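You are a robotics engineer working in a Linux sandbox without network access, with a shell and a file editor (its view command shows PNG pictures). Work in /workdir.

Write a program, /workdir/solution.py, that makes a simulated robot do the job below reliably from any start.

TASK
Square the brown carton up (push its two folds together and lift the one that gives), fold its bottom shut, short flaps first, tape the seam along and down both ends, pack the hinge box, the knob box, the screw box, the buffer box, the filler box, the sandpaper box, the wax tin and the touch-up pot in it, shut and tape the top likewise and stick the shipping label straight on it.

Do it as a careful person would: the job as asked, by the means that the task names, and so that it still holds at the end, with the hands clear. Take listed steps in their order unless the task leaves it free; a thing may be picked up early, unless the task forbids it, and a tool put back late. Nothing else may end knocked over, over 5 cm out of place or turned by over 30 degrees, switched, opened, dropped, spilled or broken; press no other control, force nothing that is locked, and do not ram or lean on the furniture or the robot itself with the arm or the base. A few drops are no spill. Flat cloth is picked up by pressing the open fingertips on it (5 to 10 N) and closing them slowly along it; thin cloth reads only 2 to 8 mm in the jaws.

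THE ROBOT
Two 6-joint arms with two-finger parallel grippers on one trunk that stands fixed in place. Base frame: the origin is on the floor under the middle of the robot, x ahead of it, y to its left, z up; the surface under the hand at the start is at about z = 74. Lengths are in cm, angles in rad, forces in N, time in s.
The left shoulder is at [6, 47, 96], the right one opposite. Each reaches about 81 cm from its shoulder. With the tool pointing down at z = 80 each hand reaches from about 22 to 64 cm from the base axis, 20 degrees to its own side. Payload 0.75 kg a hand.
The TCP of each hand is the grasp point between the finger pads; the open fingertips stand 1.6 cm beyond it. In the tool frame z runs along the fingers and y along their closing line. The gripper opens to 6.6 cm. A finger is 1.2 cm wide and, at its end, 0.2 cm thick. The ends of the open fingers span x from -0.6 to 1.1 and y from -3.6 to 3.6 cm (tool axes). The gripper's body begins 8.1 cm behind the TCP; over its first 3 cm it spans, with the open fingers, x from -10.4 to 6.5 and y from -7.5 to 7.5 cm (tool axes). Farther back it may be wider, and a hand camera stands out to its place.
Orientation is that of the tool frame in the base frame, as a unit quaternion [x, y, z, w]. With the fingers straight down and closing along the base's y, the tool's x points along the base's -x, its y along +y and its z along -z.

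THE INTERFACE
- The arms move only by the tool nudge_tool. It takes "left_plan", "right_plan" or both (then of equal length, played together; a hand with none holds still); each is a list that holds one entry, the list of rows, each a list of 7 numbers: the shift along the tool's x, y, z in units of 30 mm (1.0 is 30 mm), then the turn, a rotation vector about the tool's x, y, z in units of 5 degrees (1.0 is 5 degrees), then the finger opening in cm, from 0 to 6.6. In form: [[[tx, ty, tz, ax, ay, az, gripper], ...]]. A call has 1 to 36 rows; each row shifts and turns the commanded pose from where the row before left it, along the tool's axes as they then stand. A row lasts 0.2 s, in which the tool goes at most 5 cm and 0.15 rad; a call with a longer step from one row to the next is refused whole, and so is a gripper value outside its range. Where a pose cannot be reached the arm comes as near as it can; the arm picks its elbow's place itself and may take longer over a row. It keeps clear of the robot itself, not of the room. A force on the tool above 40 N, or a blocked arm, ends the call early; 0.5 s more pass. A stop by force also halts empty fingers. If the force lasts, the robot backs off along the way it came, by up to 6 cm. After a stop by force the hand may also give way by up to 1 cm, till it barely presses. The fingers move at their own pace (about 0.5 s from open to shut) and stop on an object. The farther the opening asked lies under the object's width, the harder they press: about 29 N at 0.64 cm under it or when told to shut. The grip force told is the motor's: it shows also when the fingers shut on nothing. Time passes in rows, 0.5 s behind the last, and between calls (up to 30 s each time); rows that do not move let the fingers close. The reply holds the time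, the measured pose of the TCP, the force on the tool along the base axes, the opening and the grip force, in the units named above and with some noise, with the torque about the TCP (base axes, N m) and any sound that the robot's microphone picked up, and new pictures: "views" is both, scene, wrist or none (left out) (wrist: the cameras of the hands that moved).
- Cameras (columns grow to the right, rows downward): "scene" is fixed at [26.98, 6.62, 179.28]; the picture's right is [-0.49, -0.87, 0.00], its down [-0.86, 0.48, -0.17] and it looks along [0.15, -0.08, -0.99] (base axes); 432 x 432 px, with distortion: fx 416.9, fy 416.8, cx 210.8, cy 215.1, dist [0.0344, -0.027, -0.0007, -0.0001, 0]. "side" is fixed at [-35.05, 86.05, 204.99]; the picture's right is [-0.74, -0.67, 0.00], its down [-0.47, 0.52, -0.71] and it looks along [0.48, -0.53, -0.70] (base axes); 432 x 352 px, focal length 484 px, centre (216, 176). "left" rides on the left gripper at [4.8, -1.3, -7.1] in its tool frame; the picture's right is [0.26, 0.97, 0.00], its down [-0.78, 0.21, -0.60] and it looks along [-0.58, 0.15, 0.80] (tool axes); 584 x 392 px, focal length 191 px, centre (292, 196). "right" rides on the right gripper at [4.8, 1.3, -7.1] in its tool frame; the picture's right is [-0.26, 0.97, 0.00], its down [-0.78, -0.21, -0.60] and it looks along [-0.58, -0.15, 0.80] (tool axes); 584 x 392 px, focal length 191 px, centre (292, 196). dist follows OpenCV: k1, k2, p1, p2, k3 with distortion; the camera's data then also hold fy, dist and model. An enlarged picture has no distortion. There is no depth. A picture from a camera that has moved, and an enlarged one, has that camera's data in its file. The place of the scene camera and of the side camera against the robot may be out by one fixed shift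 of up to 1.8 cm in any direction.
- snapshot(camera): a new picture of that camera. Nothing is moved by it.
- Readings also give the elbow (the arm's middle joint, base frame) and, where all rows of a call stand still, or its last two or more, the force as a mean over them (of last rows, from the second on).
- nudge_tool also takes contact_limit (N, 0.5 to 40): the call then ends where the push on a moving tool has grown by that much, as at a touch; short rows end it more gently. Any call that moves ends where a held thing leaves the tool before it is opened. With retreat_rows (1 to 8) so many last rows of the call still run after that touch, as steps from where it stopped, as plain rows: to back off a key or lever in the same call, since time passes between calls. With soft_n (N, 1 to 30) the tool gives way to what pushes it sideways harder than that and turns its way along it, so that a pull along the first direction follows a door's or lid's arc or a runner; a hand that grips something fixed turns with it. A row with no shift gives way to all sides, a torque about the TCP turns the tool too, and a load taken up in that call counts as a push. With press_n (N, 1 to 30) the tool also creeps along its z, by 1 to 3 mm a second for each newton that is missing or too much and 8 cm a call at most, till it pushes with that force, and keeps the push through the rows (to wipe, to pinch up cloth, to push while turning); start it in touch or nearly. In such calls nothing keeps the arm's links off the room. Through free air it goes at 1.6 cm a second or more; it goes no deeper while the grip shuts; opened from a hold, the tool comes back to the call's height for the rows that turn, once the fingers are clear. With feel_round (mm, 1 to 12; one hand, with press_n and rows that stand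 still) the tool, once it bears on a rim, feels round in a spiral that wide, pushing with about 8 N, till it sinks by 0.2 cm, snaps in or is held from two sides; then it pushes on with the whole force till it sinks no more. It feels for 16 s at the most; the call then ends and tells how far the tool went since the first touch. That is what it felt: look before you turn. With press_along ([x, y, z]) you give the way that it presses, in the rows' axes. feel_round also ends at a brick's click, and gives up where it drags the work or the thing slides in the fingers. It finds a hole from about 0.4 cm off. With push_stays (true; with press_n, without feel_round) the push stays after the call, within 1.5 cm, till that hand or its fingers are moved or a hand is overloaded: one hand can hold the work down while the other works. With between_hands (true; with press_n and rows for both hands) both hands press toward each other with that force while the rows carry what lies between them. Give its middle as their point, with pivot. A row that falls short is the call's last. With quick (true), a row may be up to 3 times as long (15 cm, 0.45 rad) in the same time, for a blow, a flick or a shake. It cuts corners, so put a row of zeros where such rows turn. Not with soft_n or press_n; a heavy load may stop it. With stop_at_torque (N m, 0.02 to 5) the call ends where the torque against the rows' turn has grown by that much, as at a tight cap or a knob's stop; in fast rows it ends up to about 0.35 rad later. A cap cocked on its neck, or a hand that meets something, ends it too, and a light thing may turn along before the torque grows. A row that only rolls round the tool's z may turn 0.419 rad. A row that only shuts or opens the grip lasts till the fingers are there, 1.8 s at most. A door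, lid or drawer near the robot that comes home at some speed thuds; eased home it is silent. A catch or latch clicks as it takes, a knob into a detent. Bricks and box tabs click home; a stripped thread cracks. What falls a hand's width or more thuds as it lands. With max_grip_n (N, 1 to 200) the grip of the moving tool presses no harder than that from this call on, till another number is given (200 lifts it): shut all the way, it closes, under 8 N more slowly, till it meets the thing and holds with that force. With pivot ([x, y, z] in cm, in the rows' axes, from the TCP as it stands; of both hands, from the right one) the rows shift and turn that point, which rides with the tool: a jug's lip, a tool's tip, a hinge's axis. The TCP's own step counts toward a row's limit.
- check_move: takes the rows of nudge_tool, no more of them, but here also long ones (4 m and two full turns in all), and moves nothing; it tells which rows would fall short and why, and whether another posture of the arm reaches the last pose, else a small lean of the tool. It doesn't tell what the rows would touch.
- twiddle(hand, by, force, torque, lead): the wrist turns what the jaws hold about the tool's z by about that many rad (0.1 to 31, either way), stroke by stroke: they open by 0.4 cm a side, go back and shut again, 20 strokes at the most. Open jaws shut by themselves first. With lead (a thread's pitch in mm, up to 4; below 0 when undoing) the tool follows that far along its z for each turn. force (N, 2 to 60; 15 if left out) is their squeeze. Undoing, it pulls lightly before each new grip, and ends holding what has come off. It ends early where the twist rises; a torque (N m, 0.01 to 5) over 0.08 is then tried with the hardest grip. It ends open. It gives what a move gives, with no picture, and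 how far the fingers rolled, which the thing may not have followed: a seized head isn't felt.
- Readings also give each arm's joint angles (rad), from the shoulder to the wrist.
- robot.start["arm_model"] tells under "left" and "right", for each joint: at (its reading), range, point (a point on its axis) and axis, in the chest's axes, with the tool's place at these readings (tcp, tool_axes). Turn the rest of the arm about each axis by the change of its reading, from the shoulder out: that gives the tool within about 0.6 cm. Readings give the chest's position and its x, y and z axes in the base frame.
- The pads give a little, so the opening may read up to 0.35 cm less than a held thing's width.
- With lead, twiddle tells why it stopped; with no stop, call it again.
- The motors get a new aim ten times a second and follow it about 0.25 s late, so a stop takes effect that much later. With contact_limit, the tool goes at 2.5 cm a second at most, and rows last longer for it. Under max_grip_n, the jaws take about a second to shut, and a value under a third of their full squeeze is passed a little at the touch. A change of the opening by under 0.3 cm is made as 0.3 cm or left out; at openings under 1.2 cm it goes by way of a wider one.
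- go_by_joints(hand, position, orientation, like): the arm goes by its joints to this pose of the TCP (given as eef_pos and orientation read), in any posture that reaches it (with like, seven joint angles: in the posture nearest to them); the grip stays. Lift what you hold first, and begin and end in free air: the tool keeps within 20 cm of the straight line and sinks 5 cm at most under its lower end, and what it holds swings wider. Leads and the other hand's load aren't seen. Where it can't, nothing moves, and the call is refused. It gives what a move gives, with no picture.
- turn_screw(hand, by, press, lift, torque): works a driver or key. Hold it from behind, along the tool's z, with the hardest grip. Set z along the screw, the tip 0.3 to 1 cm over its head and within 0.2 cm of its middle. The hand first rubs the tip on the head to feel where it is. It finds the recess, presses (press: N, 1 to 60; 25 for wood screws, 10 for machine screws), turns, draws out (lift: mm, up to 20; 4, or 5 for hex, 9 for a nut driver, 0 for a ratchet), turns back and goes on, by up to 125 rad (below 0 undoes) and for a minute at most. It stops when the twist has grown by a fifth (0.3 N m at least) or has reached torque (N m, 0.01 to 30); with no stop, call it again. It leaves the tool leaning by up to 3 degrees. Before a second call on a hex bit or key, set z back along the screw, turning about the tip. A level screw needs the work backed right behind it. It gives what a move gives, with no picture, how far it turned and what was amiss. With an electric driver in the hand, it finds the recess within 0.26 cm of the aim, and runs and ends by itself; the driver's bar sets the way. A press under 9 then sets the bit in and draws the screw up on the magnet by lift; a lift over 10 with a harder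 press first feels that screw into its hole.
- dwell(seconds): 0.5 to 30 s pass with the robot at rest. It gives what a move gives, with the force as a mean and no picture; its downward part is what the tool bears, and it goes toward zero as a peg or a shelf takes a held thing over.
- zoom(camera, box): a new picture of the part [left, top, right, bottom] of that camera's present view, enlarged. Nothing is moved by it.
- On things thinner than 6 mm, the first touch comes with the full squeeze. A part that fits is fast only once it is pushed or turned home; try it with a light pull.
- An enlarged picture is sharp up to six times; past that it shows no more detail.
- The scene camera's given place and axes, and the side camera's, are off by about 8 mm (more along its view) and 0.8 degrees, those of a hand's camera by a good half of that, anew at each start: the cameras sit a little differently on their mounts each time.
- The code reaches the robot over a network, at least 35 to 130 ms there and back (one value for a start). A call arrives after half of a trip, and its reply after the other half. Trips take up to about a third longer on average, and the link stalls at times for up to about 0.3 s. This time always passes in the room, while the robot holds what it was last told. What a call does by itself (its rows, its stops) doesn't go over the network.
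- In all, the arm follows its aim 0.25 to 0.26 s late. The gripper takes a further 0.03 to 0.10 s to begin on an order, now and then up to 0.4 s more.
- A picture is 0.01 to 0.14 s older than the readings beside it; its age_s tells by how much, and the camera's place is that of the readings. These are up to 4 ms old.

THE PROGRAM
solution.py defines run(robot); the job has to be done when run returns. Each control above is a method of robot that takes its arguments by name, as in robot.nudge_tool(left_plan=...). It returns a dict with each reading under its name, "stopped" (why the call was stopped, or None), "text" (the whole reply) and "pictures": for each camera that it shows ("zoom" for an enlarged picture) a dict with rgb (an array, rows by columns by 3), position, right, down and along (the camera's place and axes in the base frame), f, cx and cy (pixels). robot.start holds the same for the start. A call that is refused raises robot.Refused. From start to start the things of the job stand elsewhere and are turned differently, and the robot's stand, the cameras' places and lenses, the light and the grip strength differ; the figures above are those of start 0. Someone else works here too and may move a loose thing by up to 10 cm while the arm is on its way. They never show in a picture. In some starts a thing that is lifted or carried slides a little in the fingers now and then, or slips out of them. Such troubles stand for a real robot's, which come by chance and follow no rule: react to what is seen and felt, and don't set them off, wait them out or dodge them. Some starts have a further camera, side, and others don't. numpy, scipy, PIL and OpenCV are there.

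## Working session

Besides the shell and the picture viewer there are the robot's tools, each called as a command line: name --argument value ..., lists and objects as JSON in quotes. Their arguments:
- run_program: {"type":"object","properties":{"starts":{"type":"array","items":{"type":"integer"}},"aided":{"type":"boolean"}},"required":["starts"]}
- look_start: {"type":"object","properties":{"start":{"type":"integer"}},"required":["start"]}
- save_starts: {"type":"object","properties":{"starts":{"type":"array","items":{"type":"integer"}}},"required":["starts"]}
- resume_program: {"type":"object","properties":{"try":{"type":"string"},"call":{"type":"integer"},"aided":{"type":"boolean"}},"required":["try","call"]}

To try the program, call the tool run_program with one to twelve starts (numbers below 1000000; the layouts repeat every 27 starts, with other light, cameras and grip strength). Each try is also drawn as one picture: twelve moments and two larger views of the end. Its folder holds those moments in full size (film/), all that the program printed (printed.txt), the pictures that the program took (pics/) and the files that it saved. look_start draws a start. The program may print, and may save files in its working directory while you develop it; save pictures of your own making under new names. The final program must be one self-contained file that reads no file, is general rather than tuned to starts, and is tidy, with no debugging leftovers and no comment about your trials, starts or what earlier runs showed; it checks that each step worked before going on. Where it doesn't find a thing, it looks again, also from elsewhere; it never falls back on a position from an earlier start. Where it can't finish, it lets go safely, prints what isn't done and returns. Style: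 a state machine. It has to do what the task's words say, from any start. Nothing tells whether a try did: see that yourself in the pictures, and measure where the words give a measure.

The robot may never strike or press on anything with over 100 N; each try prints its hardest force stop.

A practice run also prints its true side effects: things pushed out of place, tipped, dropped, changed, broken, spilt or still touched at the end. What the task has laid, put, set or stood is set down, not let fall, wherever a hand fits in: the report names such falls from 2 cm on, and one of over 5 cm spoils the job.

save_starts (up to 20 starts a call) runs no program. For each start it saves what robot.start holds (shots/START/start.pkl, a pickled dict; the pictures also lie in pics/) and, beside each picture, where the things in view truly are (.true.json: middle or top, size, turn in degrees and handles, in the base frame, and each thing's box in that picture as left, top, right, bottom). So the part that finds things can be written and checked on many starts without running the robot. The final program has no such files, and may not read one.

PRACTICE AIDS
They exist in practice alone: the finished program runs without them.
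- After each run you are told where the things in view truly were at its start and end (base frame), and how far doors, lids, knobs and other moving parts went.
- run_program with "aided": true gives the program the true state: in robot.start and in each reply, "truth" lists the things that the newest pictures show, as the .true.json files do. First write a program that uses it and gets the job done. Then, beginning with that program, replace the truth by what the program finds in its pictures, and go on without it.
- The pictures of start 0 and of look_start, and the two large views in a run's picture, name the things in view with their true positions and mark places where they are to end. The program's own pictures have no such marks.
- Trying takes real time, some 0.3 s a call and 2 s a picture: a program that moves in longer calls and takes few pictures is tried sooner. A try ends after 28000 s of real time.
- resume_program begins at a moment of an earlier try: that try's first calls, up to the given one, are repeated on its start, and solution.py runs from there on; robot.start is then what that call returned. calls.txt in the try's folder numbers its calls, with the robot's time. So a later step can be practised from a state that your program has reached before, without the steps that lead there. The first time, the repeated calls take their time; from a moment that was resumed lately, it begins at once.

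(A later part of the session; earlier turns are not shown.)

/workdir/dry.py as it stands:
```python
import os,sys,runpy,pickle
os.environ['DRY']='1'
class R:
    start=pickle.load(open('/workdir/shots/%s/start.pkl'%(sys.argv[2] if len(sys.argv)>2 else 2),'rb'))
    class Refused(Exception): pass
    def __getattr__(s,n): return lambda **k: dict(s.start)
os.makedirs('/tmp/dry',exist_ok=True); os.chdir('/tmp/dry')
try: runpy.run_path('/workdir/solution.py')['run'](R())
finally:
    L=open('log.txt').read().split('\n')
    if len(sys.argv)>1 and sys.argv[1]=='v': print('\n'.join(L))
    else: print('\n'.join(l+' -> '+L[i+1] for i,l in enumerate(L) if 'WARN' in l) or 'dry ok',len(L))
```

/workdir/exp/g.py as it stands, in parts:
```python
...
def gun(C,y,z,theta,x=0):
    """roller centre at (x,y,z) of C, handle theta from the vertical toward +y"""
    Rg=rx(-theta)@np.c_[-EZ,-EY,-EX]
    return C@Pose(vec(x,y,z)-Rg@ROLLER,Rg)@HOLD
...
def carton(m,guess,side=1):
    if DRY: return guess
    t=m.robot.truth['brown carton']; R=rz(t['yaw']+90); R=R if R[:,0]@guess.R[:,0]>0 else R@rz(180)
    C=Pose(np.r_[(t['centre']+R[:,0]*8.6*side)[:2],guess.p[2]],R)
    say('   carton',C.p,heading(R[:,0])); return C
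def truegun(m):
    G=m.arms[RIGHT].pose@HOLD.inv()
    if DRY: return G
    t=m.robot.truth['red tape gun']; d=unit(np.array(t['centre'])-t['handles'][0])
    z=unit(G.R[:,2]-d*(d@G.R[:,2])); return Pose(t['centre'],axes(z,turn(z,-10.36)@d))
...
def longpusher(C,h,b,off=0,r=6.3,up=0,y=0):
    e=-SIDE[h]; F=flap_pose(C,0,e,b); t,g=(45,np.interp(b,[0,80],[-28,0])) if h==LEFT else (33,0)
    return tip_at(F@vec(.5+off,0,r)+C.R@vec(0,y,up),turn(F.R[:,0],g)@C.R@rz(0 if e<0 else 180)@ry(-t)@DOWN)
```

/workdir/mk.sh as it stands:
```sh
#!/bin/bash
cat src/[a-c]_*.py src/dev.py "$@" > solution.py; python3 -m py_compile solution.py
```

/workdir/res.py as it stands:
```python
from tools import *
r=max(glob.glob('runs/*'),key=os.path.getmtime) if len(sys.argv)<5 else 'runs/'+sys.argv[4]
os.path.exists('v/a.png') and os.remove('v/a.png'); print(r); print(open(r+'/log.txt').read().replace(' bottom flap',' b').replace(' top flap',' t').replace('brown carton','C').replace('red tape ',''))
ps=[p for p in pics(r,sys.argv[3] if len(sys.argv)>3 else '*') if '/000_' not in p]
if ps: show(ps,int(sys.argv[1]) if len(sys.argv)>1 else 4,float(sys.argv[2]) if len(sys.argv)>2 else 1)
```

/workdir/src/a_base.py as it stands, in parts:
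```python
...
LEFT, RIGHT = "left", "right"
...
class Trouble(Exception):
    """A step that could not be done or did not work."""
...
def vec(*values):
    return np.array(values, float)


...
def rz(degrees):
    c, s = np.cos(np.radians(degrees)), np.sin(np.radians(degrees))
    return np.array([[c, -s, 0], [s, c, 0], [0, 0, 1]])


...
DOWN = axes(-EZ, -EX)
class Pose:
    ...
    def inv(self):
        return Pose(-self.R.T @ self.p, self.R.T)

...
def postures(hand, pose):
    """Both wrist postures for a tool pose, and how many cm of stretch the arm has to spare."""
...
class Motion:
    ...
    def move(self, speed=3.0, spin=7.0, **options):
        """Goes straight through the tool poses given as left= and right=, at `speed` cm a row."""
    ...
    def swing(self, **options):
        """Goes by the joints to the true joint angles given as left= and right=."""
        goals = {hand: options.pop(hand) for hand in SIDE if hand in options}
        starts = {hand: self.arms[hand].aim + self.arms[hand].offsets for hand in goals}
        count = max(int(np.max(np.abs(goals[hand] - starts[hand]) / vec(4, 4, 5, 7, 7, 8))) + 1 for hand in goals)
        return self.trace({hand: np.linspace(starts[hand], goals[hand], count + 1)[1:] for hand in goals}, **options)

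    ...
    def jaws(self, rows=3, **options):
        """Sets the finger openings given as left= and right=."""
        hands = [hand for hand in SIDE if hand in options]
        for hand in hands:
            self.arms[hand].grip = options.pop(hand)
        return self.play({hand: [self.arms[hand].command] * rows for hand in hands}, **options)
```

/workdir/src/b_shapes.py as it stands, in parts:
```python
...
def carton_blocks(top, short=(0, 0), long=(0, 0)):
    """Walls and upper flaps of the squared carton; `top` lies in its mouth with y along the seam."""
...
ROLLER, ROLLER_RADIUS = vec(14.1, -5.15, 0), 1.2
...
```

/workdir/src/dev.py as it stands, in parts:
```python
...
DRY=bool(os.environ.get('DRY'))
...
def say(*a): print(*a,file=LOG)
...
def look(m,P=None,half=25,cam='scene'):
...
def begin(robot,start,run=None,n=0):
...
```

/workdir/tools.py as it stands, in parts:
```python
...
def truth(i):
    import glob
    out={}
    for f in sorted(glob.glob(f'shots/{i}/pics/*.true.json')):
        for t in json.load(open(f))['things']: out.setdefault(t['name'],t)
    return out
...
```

resume_program --try "050_start2" --call 126 --aided true

```text
start 2: the program crashed; ended at 260 s after 2 calls; force stops 1, the hardest at 40 N; side effects: kit carton back bottom is still touched; kit carton front bottom is still touched; kit gun is still touched; picture: runs/055_start2/film.png
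truly, at the start (base frame, cm): brown carton middle [41.0, -3.5, 74.2], turned -90.0 degrees; hinge box middle [37.1, 13.9, 75.8], turned -92.0 degrees; brown carton inside top [36.5, -3.5, 82.8], turned -90.0 degrees; knob box middle [27.5, 25.7, 76.0], turned 158.0 degrees; screw box middle [65.2, 21.4, 75.4], turned -83.0 degrees; buffer box middle [35.7, 29.5, 75.1], turned -169.0 degrees; filler box middle [52.3, 16.1, 75.1], turned -78.0 degrees; sandpaper box middle [47.8, 30.5, 75.2], turned -45.0 degrees; wax tin middle [61.5, -5.5, 75.3], turned -15.0 degrees; touch-up pot middle [36.5, 22.1, 76.0], turned -11.0 degrees; shipping label middle [65.5, -28.0, 81.5], turned -90.0 degrees; brown carton back bottom flap middle [31.6, -20.5, 75.2], turned to 0.0 degrees (shut 90.0, open 0.0); brown carton front bottom flap middle [31.6, -3.5, 74.2], turned to 0.0 degrees (shut 90.0, open 0.0); end rail middle [39.0, 42.5, 84.3], turned -90.0 degrees; brown carton left bottom flap middle [32.0, 0.0, 74.9], turned to 0.0 degrees (shut 90.0, open 0.0); brown carton back wall middle [41.0, -20.5, 75.2], turned to 178.0 degrees (shut 90.0, open 0.0)
truly, at the end (base frame, cm): brown carton middle [29.8, -14.0, 87.6], turned -36.0 degrees; hinge box middle [37.1, 13.9, 75.8], turned -92.0 degrees; brown carton inside top [34.9, -7.0, 92.1], turned -36.0 degrees; knob box middle [27.5, 25.7, 76.0], turned 158.0 degrees; screw box middle [65.2, 21.4, 75.4], turned -83.0 degrees; buffer box middle [35.7, 29.5, 75.1], turned -169.0 degrees; filler box middle [52.3, 16.1, 75.1], turned -78.0 degrees; sandpaper box middle [47.8, 30.5, 75.2], turned -45.0 degrees; wax tin middle [61.5, -5.5, 75.3], turned -15.0 degrees; touch-up pot middle [36.5, 22.1, 76.0], turned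 -11.0 degrees; shipping label middle [65.5, -28.0, 81.5], turned -90.0 degrees; brown carton left bottom flap middle [28.7, -2.6, 91.5], turned to 100.8 degrees (shut 90.0, open 0.0); red tape gun middle [57.6, -23.6, 90.0], turned 145.0 degrees; brown carton left wall middle [25.3, 0.1, 87.6], turned to 88.2 degrees (shut 90.0, open 0.0); brown carton front bottom flap middle [32.3, -10.5, 92.8], turned to 89.5 degrees (shut 90.0, open 0.0); brown carton back bottom flap middle [37.9, -3.8, 92.7], turned to 90.7 degrees (shut 90.0, open 0.0)
truly, parts that move: brown carton back bottom flap turns from 90 (shut) to 0 (open) degrees: 0 at the start, 0 to 90.7 on the way, 90.7 at the end; brown carton front bottom flap turns from 90 (shut) to 0 (open) degrees: 0 at the start, 0 to 89.9 on the way, 89.5 at the end; brown carton left bottom flap turns from 90 (shut) to 0 (open) degrees: 0 at the start, 0 to 100.9 on the way, 100.8 at the end; brown carton back wall turns from 90 (shut) to 0 (open) degrees: 178 at the start, 178 to 178 on the way, 178 at the end; brown carton left wall turns from 90 (shut) to 0 (open) degrees: 88.3 at the start, 88.2 to 88.3 on the way, 88.2 at the end
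Traceback (most recent call last):
  File "solution.py", line 638, in run
    dab(-13.6,-3.7,-50,(-1,0))
    ~~~^^^^^^^^^^^^^^^^^^^^^^^
  File "solution.py", line 634, in dab
    r=go((y-n[0]*d,z-n[1]*d,th)); see(y)
  File "solution.py", line 631, in go
    m.move(right=[g(*w) for w in way],speed=speed,spin=spin,free=False); return DRY or m.reply['text'].count('rip')-m.reply['text'].count('grip')
    ~~~~~~^^^^^^^^^^^^^^^^^^^^^^^^^^^^^^^^^^^^^^^^^^^^^^^^^^^^^^^^^^^^^
  File "solution.py", line 341, in move
    return self.trace({hand: path[1:] for hand, path in paths.items()}, **options)
           ~~~~~~~~~~^^^^^^^^^^^^^^^^^^^^^^^^^^^^^^^^^^^^^^^^^^^^^^^^^^^^^^^^^^^^^
  File "solution.py", line 496, in trace
    return super().trace(paths,**o)
           ~~~~~~~~~~~~~^^^^^^^^^^^
  File "solution.py", line 320, in trace
    stopped = self.play({hand: self.arms[hand].commands(
  File "solution.py", line 510, in play
    if r and 'row\'s line' not in r and getattr(s,'strict',True): raise Trouble(r)
                                                                  ^^^^^^^^^^^^^^^^
devmod.Trouble: stopped in row 5 (right hand): the force on the tool passed its limit at 40 N (the readings are from after the stop); the commanded pose is now the measured one
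```

```bash
cd /workdir; python3 res.py 6 0.55 | sed 's/back b.*C \[/[/' | sed -z 's/\n    roller/ roller/g; s/tilt 90 gun \[[^]]*\] yaw [-0-9.]*//g'
```

```text
runs/055_start2
127 258.4  l tip [29.2 -3.5 92.9] err [0. -0.5 2.1] F [-4 2 18] g 6.52 r tip [61.4 -24.6 97.8] err [0.1 -0.1 -0.4] F [-15 -1 -6] g 2.18
128 259.9  r tip [60.4 -24.1 92.9] err [0. 0. 0.] F [-10 -1 -6] g 2.21 stopped in row 5 (right hand): the force on the tool passed its limit at 40 N (the readings are from after the stop); the commanded pose is now the measured one
```

View /workdir/v/a.png

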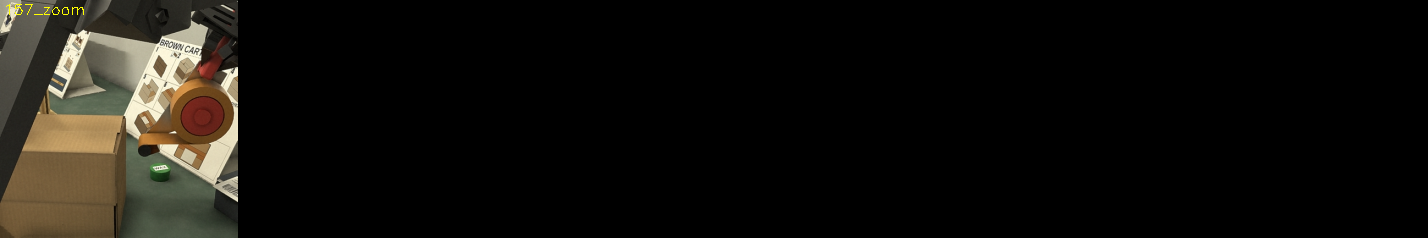

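```bash
cd /workdir; sed -i 's/,-50/,-40/g; s/3.5,-35/3.5,-28/' exp/e22.py; ./mk.sh exp/g.py exp/e22.py; python3 dry.py v | cut -c1-120
```

```text
127 l tip [29.1 -2.9 90.8] q [ 73  23  92 -32  40  57] r tip [ 59.9 -23.5 100.8] q [  6  44  46  53  87 -34]
128 r tip [ 57.4 -21.7 100.8] q [  9  37  58  54  82 -37]
129 r tip [ 58.7 -22.6 104.5] q [  8  41  45  53  89 -30]
130 r tip [ 57.4 -21.7 104.5] q [  9  37  51  53  86 -32]
131 r tip [ 50.8 -16.9 112.8] q [ 22  17  62  31  75 -28]
132 r tip [ 50.8 -16.9 110. ] q [ 22  16  69  32  70 -31]
133 r tip [ 38.1  -7.7 111.1] q [47  3 83 10 56 -8]
134 l tip [38.2 -2.5 96.4] q [ 42  45  48  45  84 -88]
135 l tip [39.8 -3.6 90.6] q [ 42  53  43  45  81 -90]
136 r tip [ 26.3   0.9 111.5] q [ 77   9  75 -28  66  23]
137 r tip [ 13.5  10.2 104. ] q [102  47  42 -66  95  22]
138 r tip [ 15.9   8.5 104. ] q [100  40  54 -65  91  26]
139 r tip [ 14.7   9.3 100.8] q [101  44  54 -65  91  30]
140 r tip [ 15.9   8.5 100.8] q [100  41  58 -65  89  31]
141 r tip [ 20.4   5.2 104.9] q [ 92  23  73 -50  74  35]
```

resume_program --try "050_start2" --call 126 --aided true

```text
start 2: the program ran to its end; ended at 301 s after 33 calls; force stops 0; side effects: kit carton back bottom is still touched; kit gun is still touched; picture: runs/056_start2/film.png
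truly, at the start (base frame, cm): brown carton middle [41.0, -3.5, 74.2], turned -90.0 degrees; hinge box middle [37.1, 13.9, 75.8], turned -92.0 degrees; brown carton inside top [36.5, -3.5, 82.8], turned -90.0 degrees; knob box middle [27.5, 25.7, 76.0], turned 158.0 degrees; screw box middle [65.2, 21.4, 75.4], turned -83.0 degrees; buffer box middle [35.7, 29.5, 75.1], turned -169.0 degrees; filler box middle [52.3, 16.1, 75.1], turned -78.0 degrees; sandpaper box middle [47.8, 30.5, 75.2], turned -45.0 degrees; wax tin middle [61.5, -5.5, 75.3], turned -15.0 degrees; touch-up pot middle [36.5, 22.1, 76.0], turned -11.0 degrees; shipping label middle [65.5, -28.0, 81.5], turned -90.0 degrees; brown carton back bottom flap middle [31.6, -20.5, 75.2], turned to 0.0 degrees (shut 90.0, open 0.0); brown carton front bottom flap middle [31.6, -3.5, 74.2], turned to 0.0 degrees (shut 90.0, open 0.0); end rail middle [39.0, 42.5, 84.3], turned -90.0 degrees; brown carton left bottom flap middle [32.0, 0.0, 74.9], turned to 0.0 degrees (shut 90.0, open 0.0); brown carton back wall middle [41.0, -20.5, 75.2], turned to 178.0 degrees (shut 90.0, open 0.0)
truly, at the end (base frame, cm): brown carton middle [30.7, -14.1, 87.6], turned -34.0 degrees; hinge box middle [37.1, 13.9, 75.8], turned -92.0 degrees; brown carton inside top [35.6, -6.9, 92.1], turned -34.0 degrees; knob box middle [27.5, 25.7, 76.0], turned 158.0 degrees; screw box middle [65.2, 21.4, 75.4], turned -83.0 degrees; buffer box middle [35.7, 29.5, 75.1], turned -169.0 degrees; filler box middle [52.3, 16.1, 75.1], turned -78.0 degrees; sandpaper box middle [47.8, 30.5, 75.2], turned -45.0 degrees; wax tin middle [61.5, -5.5, 75.3], turned -15.0 degrees; touch-up pot middle [36.5, 22.1, 76.0], turned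 -11.0 degrees; shipping label middle [65.5, -28.0, 81.5], turned -90.0 degrees; brown carton back bottom flap middle [38.4, -3.6, 92.7], turned to 90.7 degrees (shut 90.0, open 0.0); brown carton back wall middle [40.9, 0.0, 87.6], turned to 91.8 degrees (shut 90.0, open 0.0); red tape gun middle [21.7, 2.1, 102.2], turned -37.0 degrees; brown carton right bottom flap middle [42.5, -11.5, 91.2], turned to 105.4 degrees (shut 90.0, open 0.0); brown carton front bottom flap middle [33.1, -10.5, 92.7], turned to 90.5 degrees (shut 90.0, open 0.0)
truly, parts that move: brown carton back bottom flap turns from 90 (shut) to 0 (open) degrees: 0 at the start, 0 to 90.7 on the way, 90.7 at the end; brown carton front bottom flap turns from 90 (shut) to 0 (open) degrees: 0 at the start, 0 to 90.6 on the way, 90.5 at the end; brown carton left bottom flap turns from 90 (shut) to 0 (open) degrees: 0 at the start, 0 to 100.9 on the way, 100.8 at the end; brown carton back wall turns from 90 (shut) to 0 (open) degrees: 178 at the start, 91.8 to 178 on the way, 91.8 at the end; brown carton left wall turns from 90 (shut) to 0 (open) degrees: 88.3 at the start, 88.2 to 88.3 on the way, 88.2 at the end; brown carton right bottom flap turns from 90 (shut) to 0 (open) degrees: 105.4 at the start, 105.4 to 105.4 on the way, 105.4 at the end
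```

```bash
cd /workdir; python3 res.py 6 0.55 | sed 's/back b.*C \[/[/' | sed -z 's/\n    roller/ roller/g; s/tilt 90 gun \[[^]]*\] yaw [-0-9.]*//g'
```

```text
runs/056_start2
127 257.8  l tip [29.2 -3.5 92.9] err [0. -0.5 2.1] F [-4 2 18] g 6.52 r tip [60. -23.6 100.7] err [0.1 -0.1 -0.1] F [-14 -1 -7] g 2.18
128 259.5  r tip [58.2 -22.7 100.4] err [0.8 -1. -0.3] F [17 -3 -3] g 2.21 heard: rip
    [29.8, -14.0, 87.6] yaw -36.0  tilt 91 roller [  0.45 -13.79  -3.92]
130 261.9  r tip [58.8 -22.9 103.7] err [0.1 -0.2 -0.8] F [-14 -1 -8] g 2.21
131 263.1  r tip [58.2 -22.8 103.5] err [0.8 -1.1 -0.9] F [19 -1 -1] g 2.21 heard: rip
    [29.8, -14.0, 87.6] yaw -36.0  tilt 90 roller [  0.13 -13.75  -0.79]
133 266.9  r tip [51.2 -17.2 112. ] err [0.4 -0.2 -0.8] F [12 5 1] g 2.20
    [29.8, -14.0, 87.6] yaw -36.0  tilt 90 roller [ -0.04 -10.6    3.34]
135 268.5  r tip [50.9 -16.9 110. ] err [0. -0. 0.] F [9 2 3] g 2.18
    [29.8, -14.0, 87.6] yaw -36.0  tilt 91 roller [ 0.45 -9.64  1.53]
137 269.5  r tip [50.8 -16.8 109.9] err [-0. 0.1 0.4] F [10 3 5] g 2.18 heard: rip
    [29.8, -14.0, 87.6] yaw -36.0  tilt 91 roller [ 0.21 -9.53  1.45]
139 273.6  r tip [38.4 -7.9 111.3] err [0.2 -0.2 0.7] F [6 5 5] g 2.18 heard: rip, rip, rip
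    [29.8, -14.0, 87.6] yaw -36.0  tilt 92 roller [0.18 2.4  1.45]
141 278.9  l tip [38.2 -2.4 96.6] err [0.1 0. 0.2] F [-10 8 -1] g 6.61 heard: rip
142 281.0  l tip [39.8 -4.2 93. ] err [0. -0.5 2.4] F [-7 7 12] g 6.59
143 284.9  r tip [26.7 0.9 112. ] err [0.3 -0.1 0.9] F [0 -7 -1] g 2.18 heard: rip, rip
    [29.4, -13.2, 87.6] yaw -36.0  tilt 92 roller [ 0.35 10.18  1.46]
145 289.7  r tip [13.3 10.3 103.6] err [-0.3 0.1 -0.3] F [1 0 -2] g 2.18
    [29.4, -13.2, 87.6] yaw -36.0  tilt 91 roller [-0.08 14.55 -1.05]
147 291.5  r tip [14.7 9. 103.6] err [-1.2 0.5 -0.4] F [-7 16 -4] g 2.34 heard: snap, rip
    [29.4, -13.2, 87.6] yaw -36.0  tilt 92 roller [-0.06 14.24 -2.74]
149 293.7  r tip [14.5 9.5 100.4] err [-0.2 0.2 -0.4] F [0 2 -1] g 2.32
150 294.7  r tip [14.8 8.9 100.3] err [-1.1 0.4 -0.4] F [-7 16 -5] g 2.36
    [29.4, -13.2, 87.6] yaw -36.0  tilt 93 roller [-0.06 14.22 -6.1 ]
152 295.8  r tip [15. 8.7 100.4] err [-1.3 0.5 -0.4] F [-7 16 -4] g 2.38
    [29.4, -13.2, 87.6] yaw -36.0  tilt 94 roller [-0.24 14.19 -6.2 ]
154 296.9  r tip [15.5 8.3 100.4] err [-1.2 0.4 -0.4] F [-7 16 -4] g 2.38
    [30.1, -13.8, 87.6] yaw -35.0  tilt 94 roller [-0.48 13.45 -6.18]
156 297.9  r tip [16. 8.1 100.4] err [-1.1 0.5 -0.4] F [-7 15 -5] g 2.38
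    [30.7, -14.1, 87.6] yaw -34.0  tilt 94 roller [-0.41 13.01 -6.18]
158 300.5  r tip [20.1 5.5 104.5] err [-0.3 0.3 -0.4] F [0 12 -3] g 2.38 heard: snap
    [30.7, -14.1, 87.6] yaw -34.0  tilt 91 roller [-0.59 14.06 -5.28]
```

View /workdir/v/a.png

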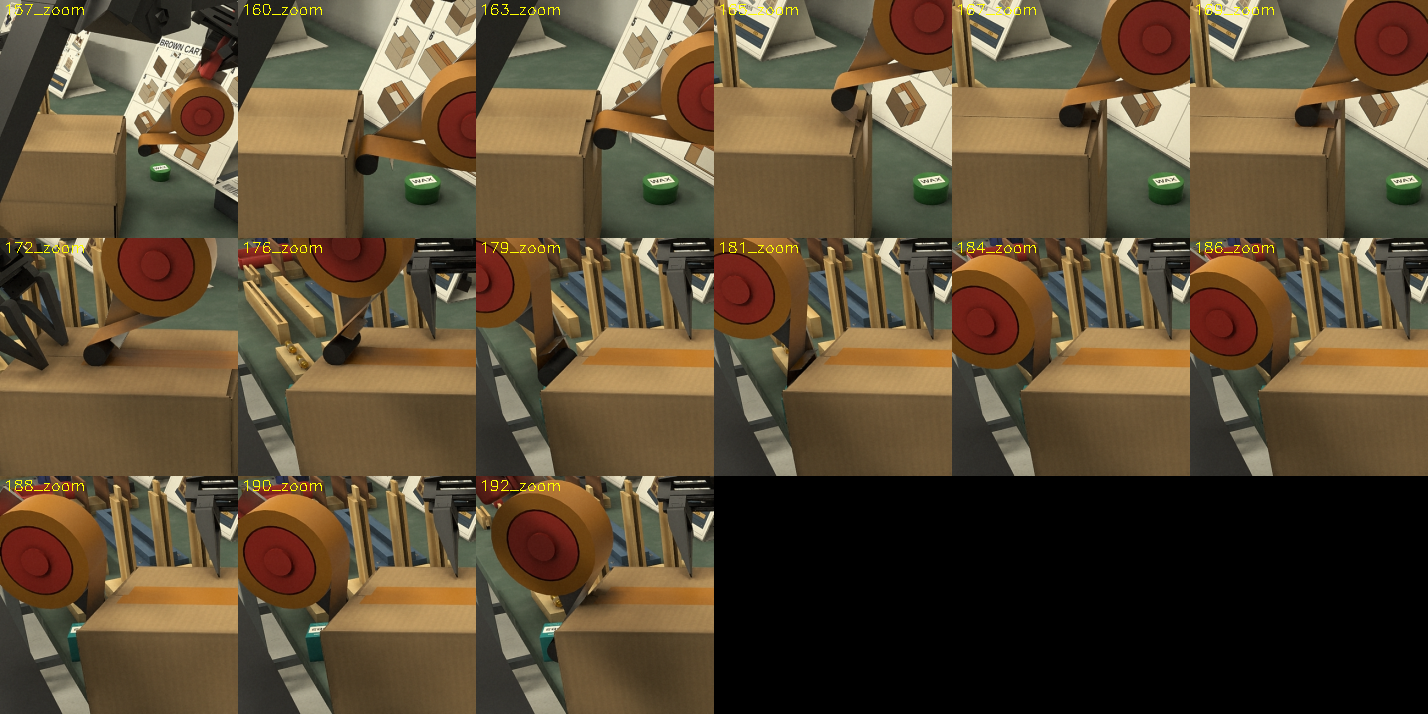

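```bash
cd /workdir; cat >> exp/g.py <<'E'
def heard(m,word): return len(re.findall(r'\b'+word+r'\b',' '.join(l for l in m.reply['text'].split('\n') if 'heard' in l)))
def tape(m,C,off=(-.3,-.6,.7)):
    L,R=m.arms.values(); n=[0]
    def g(y,z,th): return gun(C,y+off[1],z+off[2],th,x=off[0])
    def see(y,cam='scene'):
        look(m,C@vec(0,y,0),14,cam)
        if not DRY and m.robot.truth['red tape gun']['n']==m.robot.n: say('    roller',C.inv()@truegun(m)@ROLLER)
    def go(*way,speed=.8,spin=5):
        m.move(right=[g(*w) for w in way],speed=speed,spin=spin,free=False); n[0]+=1 if DRY else heard(m,'rip')
    def stick(k,y,z,th,nrm,d):
        for more,along in((0,0),(.4,0),(.8,0),(.8,.9),(.8,-.9),(1.3,0)):
            go((y-nrm[0]*(d+more)+nrm[1]*along,z-nrm[1]*(d+more)-nrm[0]*along,th))
            if n[0]>=k: return d+more
        see(y); raise Trouble('cell %d'%k)
    m.world=None
    go((-15.3,-4,-40),speed=2)
    d=stick(1,-13.6,-4,-40,(-1,0),.9)
    go((-14,-3,-40),(-14,-.5,-40)); stick(2,-13.6,-.5,-40,(-1,0),d)
    go((-14.5,0,-40),(-14.5,3.3,-28),(-10.8,3.3,-15),speed=1.4); d=1.2
    for k in range(8):
        if k==5:
            m.move(left=[L.goal+vec(0,0,5),L.goal+vec(0,0,7)+C.R@vec(3,2,0),longpusher(C,LEFT,90,3,r=3,y=0)]); n[0]+=0 if DRY else heard(m,'rip')
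            m.move(left=longpusher(C,LEFT,90,-2.8,r=3,y=0),speed=1,free=False)
        d=stick(3+k,-10.5+3*k+(.5 if k else -.3),1.5,-15+k*k*.6,(0,1),d)
    see(8)
    go((11.5,2.5,25),(15,2.5,50),(14.7,-.7,58),speed=1.4)
    d=stick(11,13.6,-.7,58,(1,0),.9); see(10)
    go((13.8,-1,58),(13.8,-3.6,58)); d=stick(12,13.6,-3.6,58,(1,0),d); see(10)
    for th in(45,38,30):
        go((13.6-d,-3.8,th))
        if DRY or heard(m,'snap'): break
    see(10)
    go((16,-4,th),(16,4,20),speed=1.5)
E
cat > exp/e24.py <<'E'
def run(robot):
    m,L,R=begin(robot,2,'050_start2',126)
    C=Pose((34.85,-7.04,92.6),rz(54)); c=C.p
    m.move(left=L.goal+vec(0,0,-.6),free=False)
    tape(m,C)
    G=Pose((44.9,-46.1,76.9),rz(10))
    g=G@Pose((-4.1,-1.7,-.55),DOWN@rz(180))
    m.world=carton_blocks(C,(90,90),(90,90))
    m.move(left=[L.goal+vec(0,0,5),L.goal+vec(-5,12,12)],right=[gun(C,0,5,0),gun(C,-16,5,-10)],free=False)
    m.swing(right=postures(RIGHT,g+vec(-4,-1,20))[0][0],free=False); m.world=None; R.held=None
    look(m,G.p+vec(0,0,8),22)
    m.move(right=[g+vec(0,0,11.5),g+vec(-2.2,0,8),g+vec(-3.7,0,4),g+vec(-4,0,0)],speed=1,free=False)
    look(m,G.p+vec(0,0,8),22)
    m.jaws(right=5); m.move(right=R.goal+vec(0,0,15))
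    look(m,G.p+vec(0,0,8),22); look(m,c,22); carton(m,C)
E
./mk.sh exp/g.py exp/e24.py; python3 dry.py
```

```text
  WARN left finger/flap short -1 0.1 at 0/15; left finger/flap short +1 0.1 at 0/15; left finger/wall long +1 0.1 at 0/15; left finger/flap long +1 -0.1 at 2/15 -> 149 l tip [ 33.2   9.5 102.6] q [ 35  17  83  45  84 -98] r tip [ 54.  -18.8 114.2] q [ 20  21  51  28  79 -29] 29
```

resume_program --try "050_start2" --call 126 --aided true

```text
start 2: the program ran to its end; ended at 333 s after 42 calls; force stops 0; side effects: none; picture: runs/057_start2/film.png
truly, at the start (base frame, cm): brown carton middle [41.0, -3.5, 74.2], turned -90.0 degrees; hinge box middle [37.1, 13.9, 75.8], turned -92.0 degrees; brown carton inside top [36.5, -3.5, 82.8], turned -90.0 degrees; knob box middle [27.5, 25.7, 76.0], turned 158.0 degrees; screw box middle [65.2, 21.4, 75.4], turned -83.0 degrees; buffer box middle [35.7, 29.5, 75.1], turned -169.0 degrees; filler box middle [52.3, 16.1, 75.1], turned -78.0 degrees; sandpaper box middle [47.8, 30.5, 75.2], turned -45.0 degrees; wax tin middle [61.5, -5.5, 75.3], turned -15.0 degrees; touch-up pot middle [36.5, 22.1, 76.0], turned -11.0 degrees; shipping label middle [65.5, -28.0, 81.5], turned -90.0 degrees; brown carton back bottom flap middle [31.6, -20.5, 75.2], turned to 0.0 degrees (shut 90.0, open 0.0); brown carton front bottom flap middle [31.6, -3.5, 74.2], turned to 0.0 degrees (shut 90.0, open 0.0); end rail middle [39.0, 42.5, 84.3], turned -90.0 degrees; brown carton left bottom flap middle [32.0, 0.0, 74.9], turned to 0.0 degrees (shut 90.0, open 0.0); brown carton back wall middle [41.0, -20.5, 75.2], turned to 178.0 degrees (shut 90.0, open 0.0)
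truly, at the end (base frame, cm): brown carton middle [29.9, -13.9, 87.6], turned -37.0 degrees; hinge box middle [37.1, 13.9, 75.8], turned -92.0 degrees; brown carton inside top [35.0, -6.9, 92.1], turned -37.0 degrees; knob box middle [27.5, 25.7, 76.0], turned 158.0 degrees; screw box middle [65.2, 21.4, 75.4], turned -83.0 degrees; buffer box middle [35.7, 29.5, 75.1], turned -169.0 degrees; filler box middle [52.3, 16.1, 75.1], turned -78.0 degrees; sandpaper box middle [47.8, 30.5, 75.2], turned -45.0 degrees; wax tin middle [61.5, -5.5, 75.3], turned -15.0 degrees; touch-up pot middle [36.5, 22.1, 76.0], turned -11.0 degrees; shipping label middle [65.5, -28.0, 81.5], turned -90.0 degrees; red tape gun middle [41.4, -45.2, 76.9], turned 10.0 degrees; brown carton left bottom flap middle [28.8, -2.5, 91.5], turned to 100.8 degrees (shut 90.0, open 0.0); brown carton back bottom flap middle [38.0, -3.7, 92.7], turned to 90.7 degrees (shut 90.0, open 0.0); brown carton back wall middle [40.6, -0.3, 87.6], turned to 91.8 degrees (shut 90.0, open 0.0); brown carton left wall middle [25.4, 0.2, 87.6], turned to 88.2 degrees (shut 90.0, open 0.0)
truly, parts that move: brown carton back bottom flap turns from 90 (shut) to 0 (open) degrees: 0 at the start, 0 to 90.7 on the way, 90.7 at the end; brown carton front bottom flap turns from 90 (shut) to 0 (open) degrees: 0 at the start, 0 to 90.6 on the way, 90.5 at the end; brown carton left bottom flap turns from 90 (shut) to 0 (open) degrees: 0 at the start, 0 to 100.9 on the way, 100.8 at the end; brown carton back wall turns from 90 (shut) to 0 (open) degrees: 178 at the start, 91.8 to 178 on the way, 91.8 at the end; brown carton left wall turns from 90 (shut) to 0 (open) degrees: 88.3 at the start, 88.2 to 88.3 on the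 way, 88.2 at the end
```

```bash
cd /workdir; python3 res.py 5 0.65 | sed 's/back b.*C \[/[/' | sed -z 's/\n    roller/ roller/g; s/r tip \[[^]]*\]//g'
```

```text
runs/057_start2
127 257.2  l tip [29.2 -3.4 92.9] err [0. -0.5 2.1] F [-4 2 19] g 6.50
128 258.5   err [-0. -0.2 -0.2] F [-13 -1 -7] g 2.18
129 259.9   err [0.7 -1. -0.4] F [17 -2 -4] g 2.20 heard: rip
130 262.0   err [0.1 -0.2 -0.8] F [-14 -1 -7] g 2.20
131 263.0   err [0.7 -0.9 -0.9] F [17 0 -2] g 2.20
132 263.9   err [0.8 -1.1 -0.8] F [18 -2 -2] g 2.20 heard: rip
133 267.1   err [0.3 -0.2 -0.8] F [11 4 0] g 2.20
134 268.6   err [0. -0. 0.3] F [11 3 4] g 2.18 heard: rip
135 270.2   err [0.2 -0.2 0.3] F [9 3 4] g 2.18 heard: rip
136 271.9   err [0.2 -0.2 0.3] F [8 3 4] g 2.18 heard: rip
137 273.5   err [0.2 -0.3 0.5] F [7 3 5] g 2.18 heard: rip
138 275.4   err [0.2 -0.3 0.6] F [6 4 6] g 2.18 heard: rip
139 281.0  l tip [38.2 -2.4 96.5] err [0.1 0.1 0.1] F [-10 8 -2] g 6.61
140 282.9  l tip [38.3 -3.1 93. ] err [0.1 -0.5 2.3] F [6 -6 20] g 6.59
141 284.7   err [0.1 -0.2 0.6] F [-1 -2 -5] g 2.18 heard: rip
142 286.8   err [0.2 -0.2 0.5] F [-2 -7 -1] g 2.18 heard: rip
143 288.8   err [0.3 -0.2 0.5] F [-1 -7 -2] g 2.18 heard: rip, rip
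    [29.8, -13.9, 87.6] yaw -37.0 tilt 90 gun [27.7, -2.1, 109.0] yaw -31.0 tilt 91 roller [ 0.09 10.18  1.47]
145 293.1   err [-0.2 0.1 -0.5] F [0 -1 -3] g 2.18
146 294.4   err [-0.8 0.3 -0.5] F [-6 16 -3] g 2.21
    [29.9, -13.9, 87.6] yaw -37.0 tilt 90 gun [17.0, 5.5, 104.0] yaw -35.0 tilt 92 roller [-0.03 13.43 -1.05]
148 296.3   err [-0.3 0.2 -0.6] F [0 2 -2] g 2.21
149 297.4   err [-0.7 0.2 -0.7] F [-5 16 -3] g 2.23
150 298.2   err [-0.7 0.2 -0.6] F [-6 15 -4] g 2.27
151 299.1   err [-0.8 0.3 -0.6] F [-5 16 -4] g 2.30
152 300.1   err [-0.8 0.3 -0.5] F [-2 0 -2] g 2.30
153 301.4   err [-0.7 0.2 -0.6] F [-2 3 -7] g 2.32
154 302.4   err [-1. 0.3 -0.4] F [-7 16 -4] g 2.32 heard: snap, rip
    [29.9, -13.9, 87.6] yaw -37.0 tilt 90 gun [17.8, 4.8, 100.7] yaw -33.0 tilt 93 roller [-0.02 13.38 -4.97]
156 304.4   err [-1. 0.4 -0.6] F [-5 15 -3] g 2.34 heard: snap
    [29.9, -13.9, 87.6] yaw -37.0 tilt 90 gun [20.0, 3.2, 102.0] yaw -34.0 tilt 92 roller [-0.18 13.65 -4.95]
158 307.8   err [-0.4 0.4 -0.7] F [-1 2 -7] g 2.27
159 311.4  l tip [33.2 9.5 102.8] err [0.1 -0.1 0.2] F [7 -6 2] g 6.61  err [0.1 -0.4 -0.6] F [-10 -2 -10] g 2.20
161 322.7   err [0. -0.2 -0.5] F [8 0 -3] g 2.18
    [29.9, -13.9, 87.6] yaw -37.0 tilt 90 gun [39.9, -46.7, 92.1] yaw 9.0 tilt 54
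163 328.6   err [0.2 0.3 0.2] F [-4 1 18] g 2.18
    [29.9, -13.9, 87.6] yaw -37.0 tilt 90 gun [41.4, -45.2, 76.9] yaw 10.0 tilt 0
165 331.0   err [0.3 0.3 0.2] F [2 -1 0] g 4.99 left_mean force: [3.21, -2.52, -0.72] right_mean force: [1.59, -0.55, 0.58]
166 332.6   err [-0.1 0. -0.2] F [0 1 -4] g 4.99
    [29.9, -13.9, 87.6] yaw -37.0 tilt 90 gun [41.4, -45.2, 76.9] yaw 10.0 tilt 0
    [29.9, -13.9, 87.6] yaw -37.0 tilt 90 gun [41.4, -45.2, 76.9] yaw 10.0 tilt 0
   carton [35.08 -7.03 92.6 ] 53.0
```

View /workdir/v/a.png

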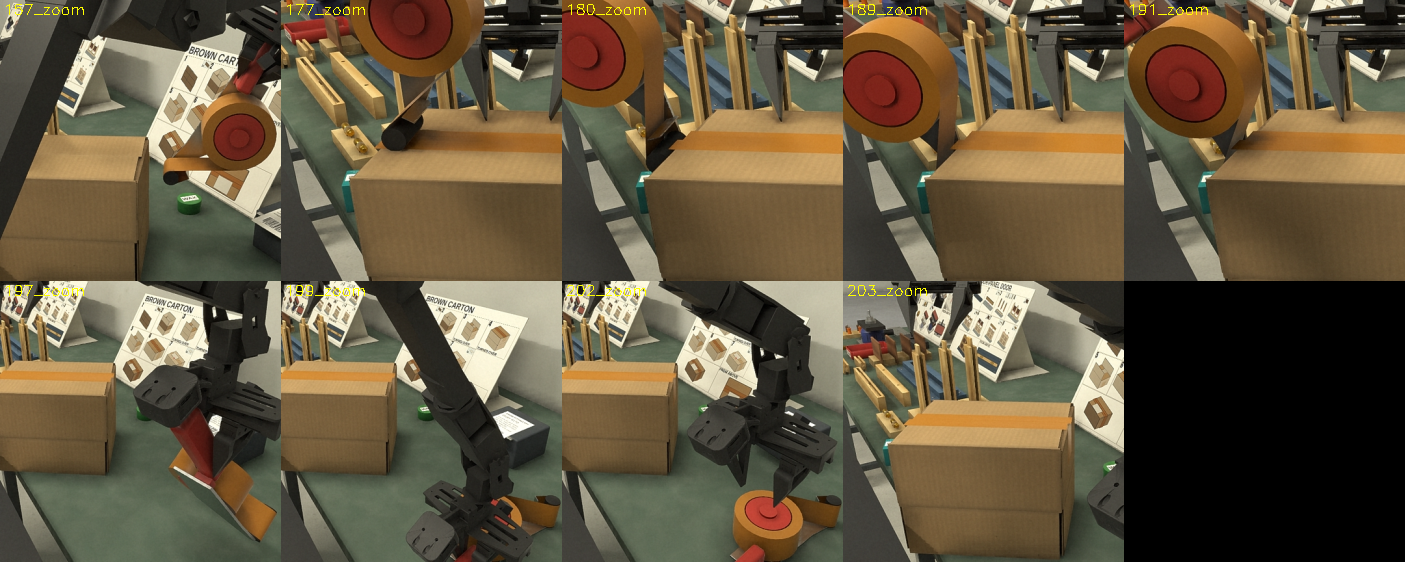

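```bash
cd /workdir; cat lay.py rect.py tools.py | cut -c1-220
```

```text
from tools import *
ims=[];S=3.2
col={'hinge':(40,90,255),'knob':(0,200,200),'screw':(255,230,0),'buffer':(255,40,40),'filler':(255,140,0),'sandpaper':(180,60,220),'wax':(0,200,0),'touch':(255,255,255),'red tape':(255,100,150),'shipping':(200,200,200),'
def px(p): return (int((55-p[1])*S*.62),int((80-p[0])*S*.62))
for i in range(27):
    im=np.full((int(64*S*.62),int(122*S*.62),3),40,np.uint8); T=truth(i)
    def rect(c,yaw,x0,x1,y0,y1,k,t=-1):
        a=np.radians(yaw);R=np.array([[np.cos(a),-np.sin(a)],[np.sin(a),np.cos(a)]])
        P=np.array([px(np.array(c[:2])+R@np.array(q)) for q in((x0,y0),(x1,y0),(x1,y1),(x0,y1))])
        cv2.fillPoly(im,[P],k) if t<0 else cv2.polylines(im,[P],True,k)
    t=T['brown carton']; rect(t['centre'],t['yaw']+90,-13.55,13.55,-29,12,(130,90,50))
    for n,t in T.items():
        for k,c in col.items():
            if n.startswith(k): s=t['size']; rect(t['centre'],t['yaw'],-s[0]/2,s[0]/2,-s[1]/2,s[1]/2,c)
    cv2.circle(im,px((37,-8)),int(15*S*.62),(0,255,0),1); cv2.line(im,px((22,55)),px((22,-67)),(99,99,99))
    cv2.putText(im,str(i),(2,12),0,.45,(255,255,255)); im[0]=0; im[:,0]=0; ims.append(im)
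save('a',mont(ims,5))
from ba import *
def plane(p,c,R,o,ex,ey,xr,yr,s=25,grid=2):
    X,Y=np.meshgrid(np.arange(xr[0],xr[1],1/s),np.arange(yr[0],yr[1],1/s))
    P=o+X.reshape(-1,1)*ex+Y.reshape(-1,1)*ey; u=(proj(p,c,R,P)-.5).reshape(*X.shape,2).astype(np.float32)
    I=cv2.remap(p['rgb'],u[...,0],u[...,1],cv2.INTER_CUBIC); J=I.copy()
    if grid:
      for x in range(int(np.ceil(xr[0]/grid))*grid,int(xr[1]),grid):
        k=int((x-xr[0])*s); cv2.line(J,(k,0),(k,9999),(0,255,255),1); cv2.putText(I,str(x),(k+2,12),0,.4,(255,255,0),1)
      for y in range(int(np.ceil(yr[0]/grid))*grid,int(yr[1]),grid):
        k=int((y-yr[0])*s); cv2.line(J,(0,k),(9999,k),(0,255,255),1); cv2.putText(I,str(y),(2,k-2),0,.4,(255,255,0),1)
    return cv2.addWeighted(I,.75,J,.25,0)
import pickle, json, numpy as np, cv2
from PIL import Image
def st(i): return pickle.load(open(f'shots/{i}/start.pkl','rb'))
def truth(i):
    import glob
    out={}
    for f in sorted(glob.glob(f'shots/{i}/pics/*.true.json')):
        for t in json.load(open(f))['things']: out.setdefault(t['name'],t)
    return out
def save(name,img,s=1):
    if s!=1: img=cv2.resize(img,None,fx=s,fy=s,interpolation=cv2.INTER_CUBIC)
    Image.fromarray(img).save('v/'+name+'.png')
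def mont(ims,cols):
    h=max(i.shape[0] for i in ims); w=max(i.shape[1] for i in ims)
    rows=(len(ims)+cols-1)//cols
    M=np.zeros((h*rows,w*cols,3),np.uint8)
    for k,i in enumerate(ims): M[k//cols*h:k//cols*h+i.shape[0],k%cols*w:k%cols*w+i.shape[1]]=i
    return M
import glob, sys, os
def lastrun():
    return sorted(glob.glob('runs/*'))[-1]
def pic(path):
    d=json.load(open(path[:-4]+'.json')); d={k:(np.array(v) if isinstance(v,list) else v) for k,v in d.items()}
    d['rgb']=np.array(Image.open(path).convert('RGB')); return d
def pics(run,pat='*'): return sorted(glob.glob(f'{run}/pics/{pat}.png'))
def show(paths,cols=3,s=1,name='a'):
    ims=[]
    for p in paths:
        im=np.array(Image.open(p).convert('RGB'))
        if s!=1: im=cv2.resize(im,None,fx=s,fy=s,interpolation=cv2.INTER_AREA if s<1 else cv2.INTER_CUBIC)
        cv2.putText(im,os.path.basename(p)[:-4],(3,14),0,0.5,(255,255,0),1); ims.append(im)
    save(name,mont(ims,cols))
```

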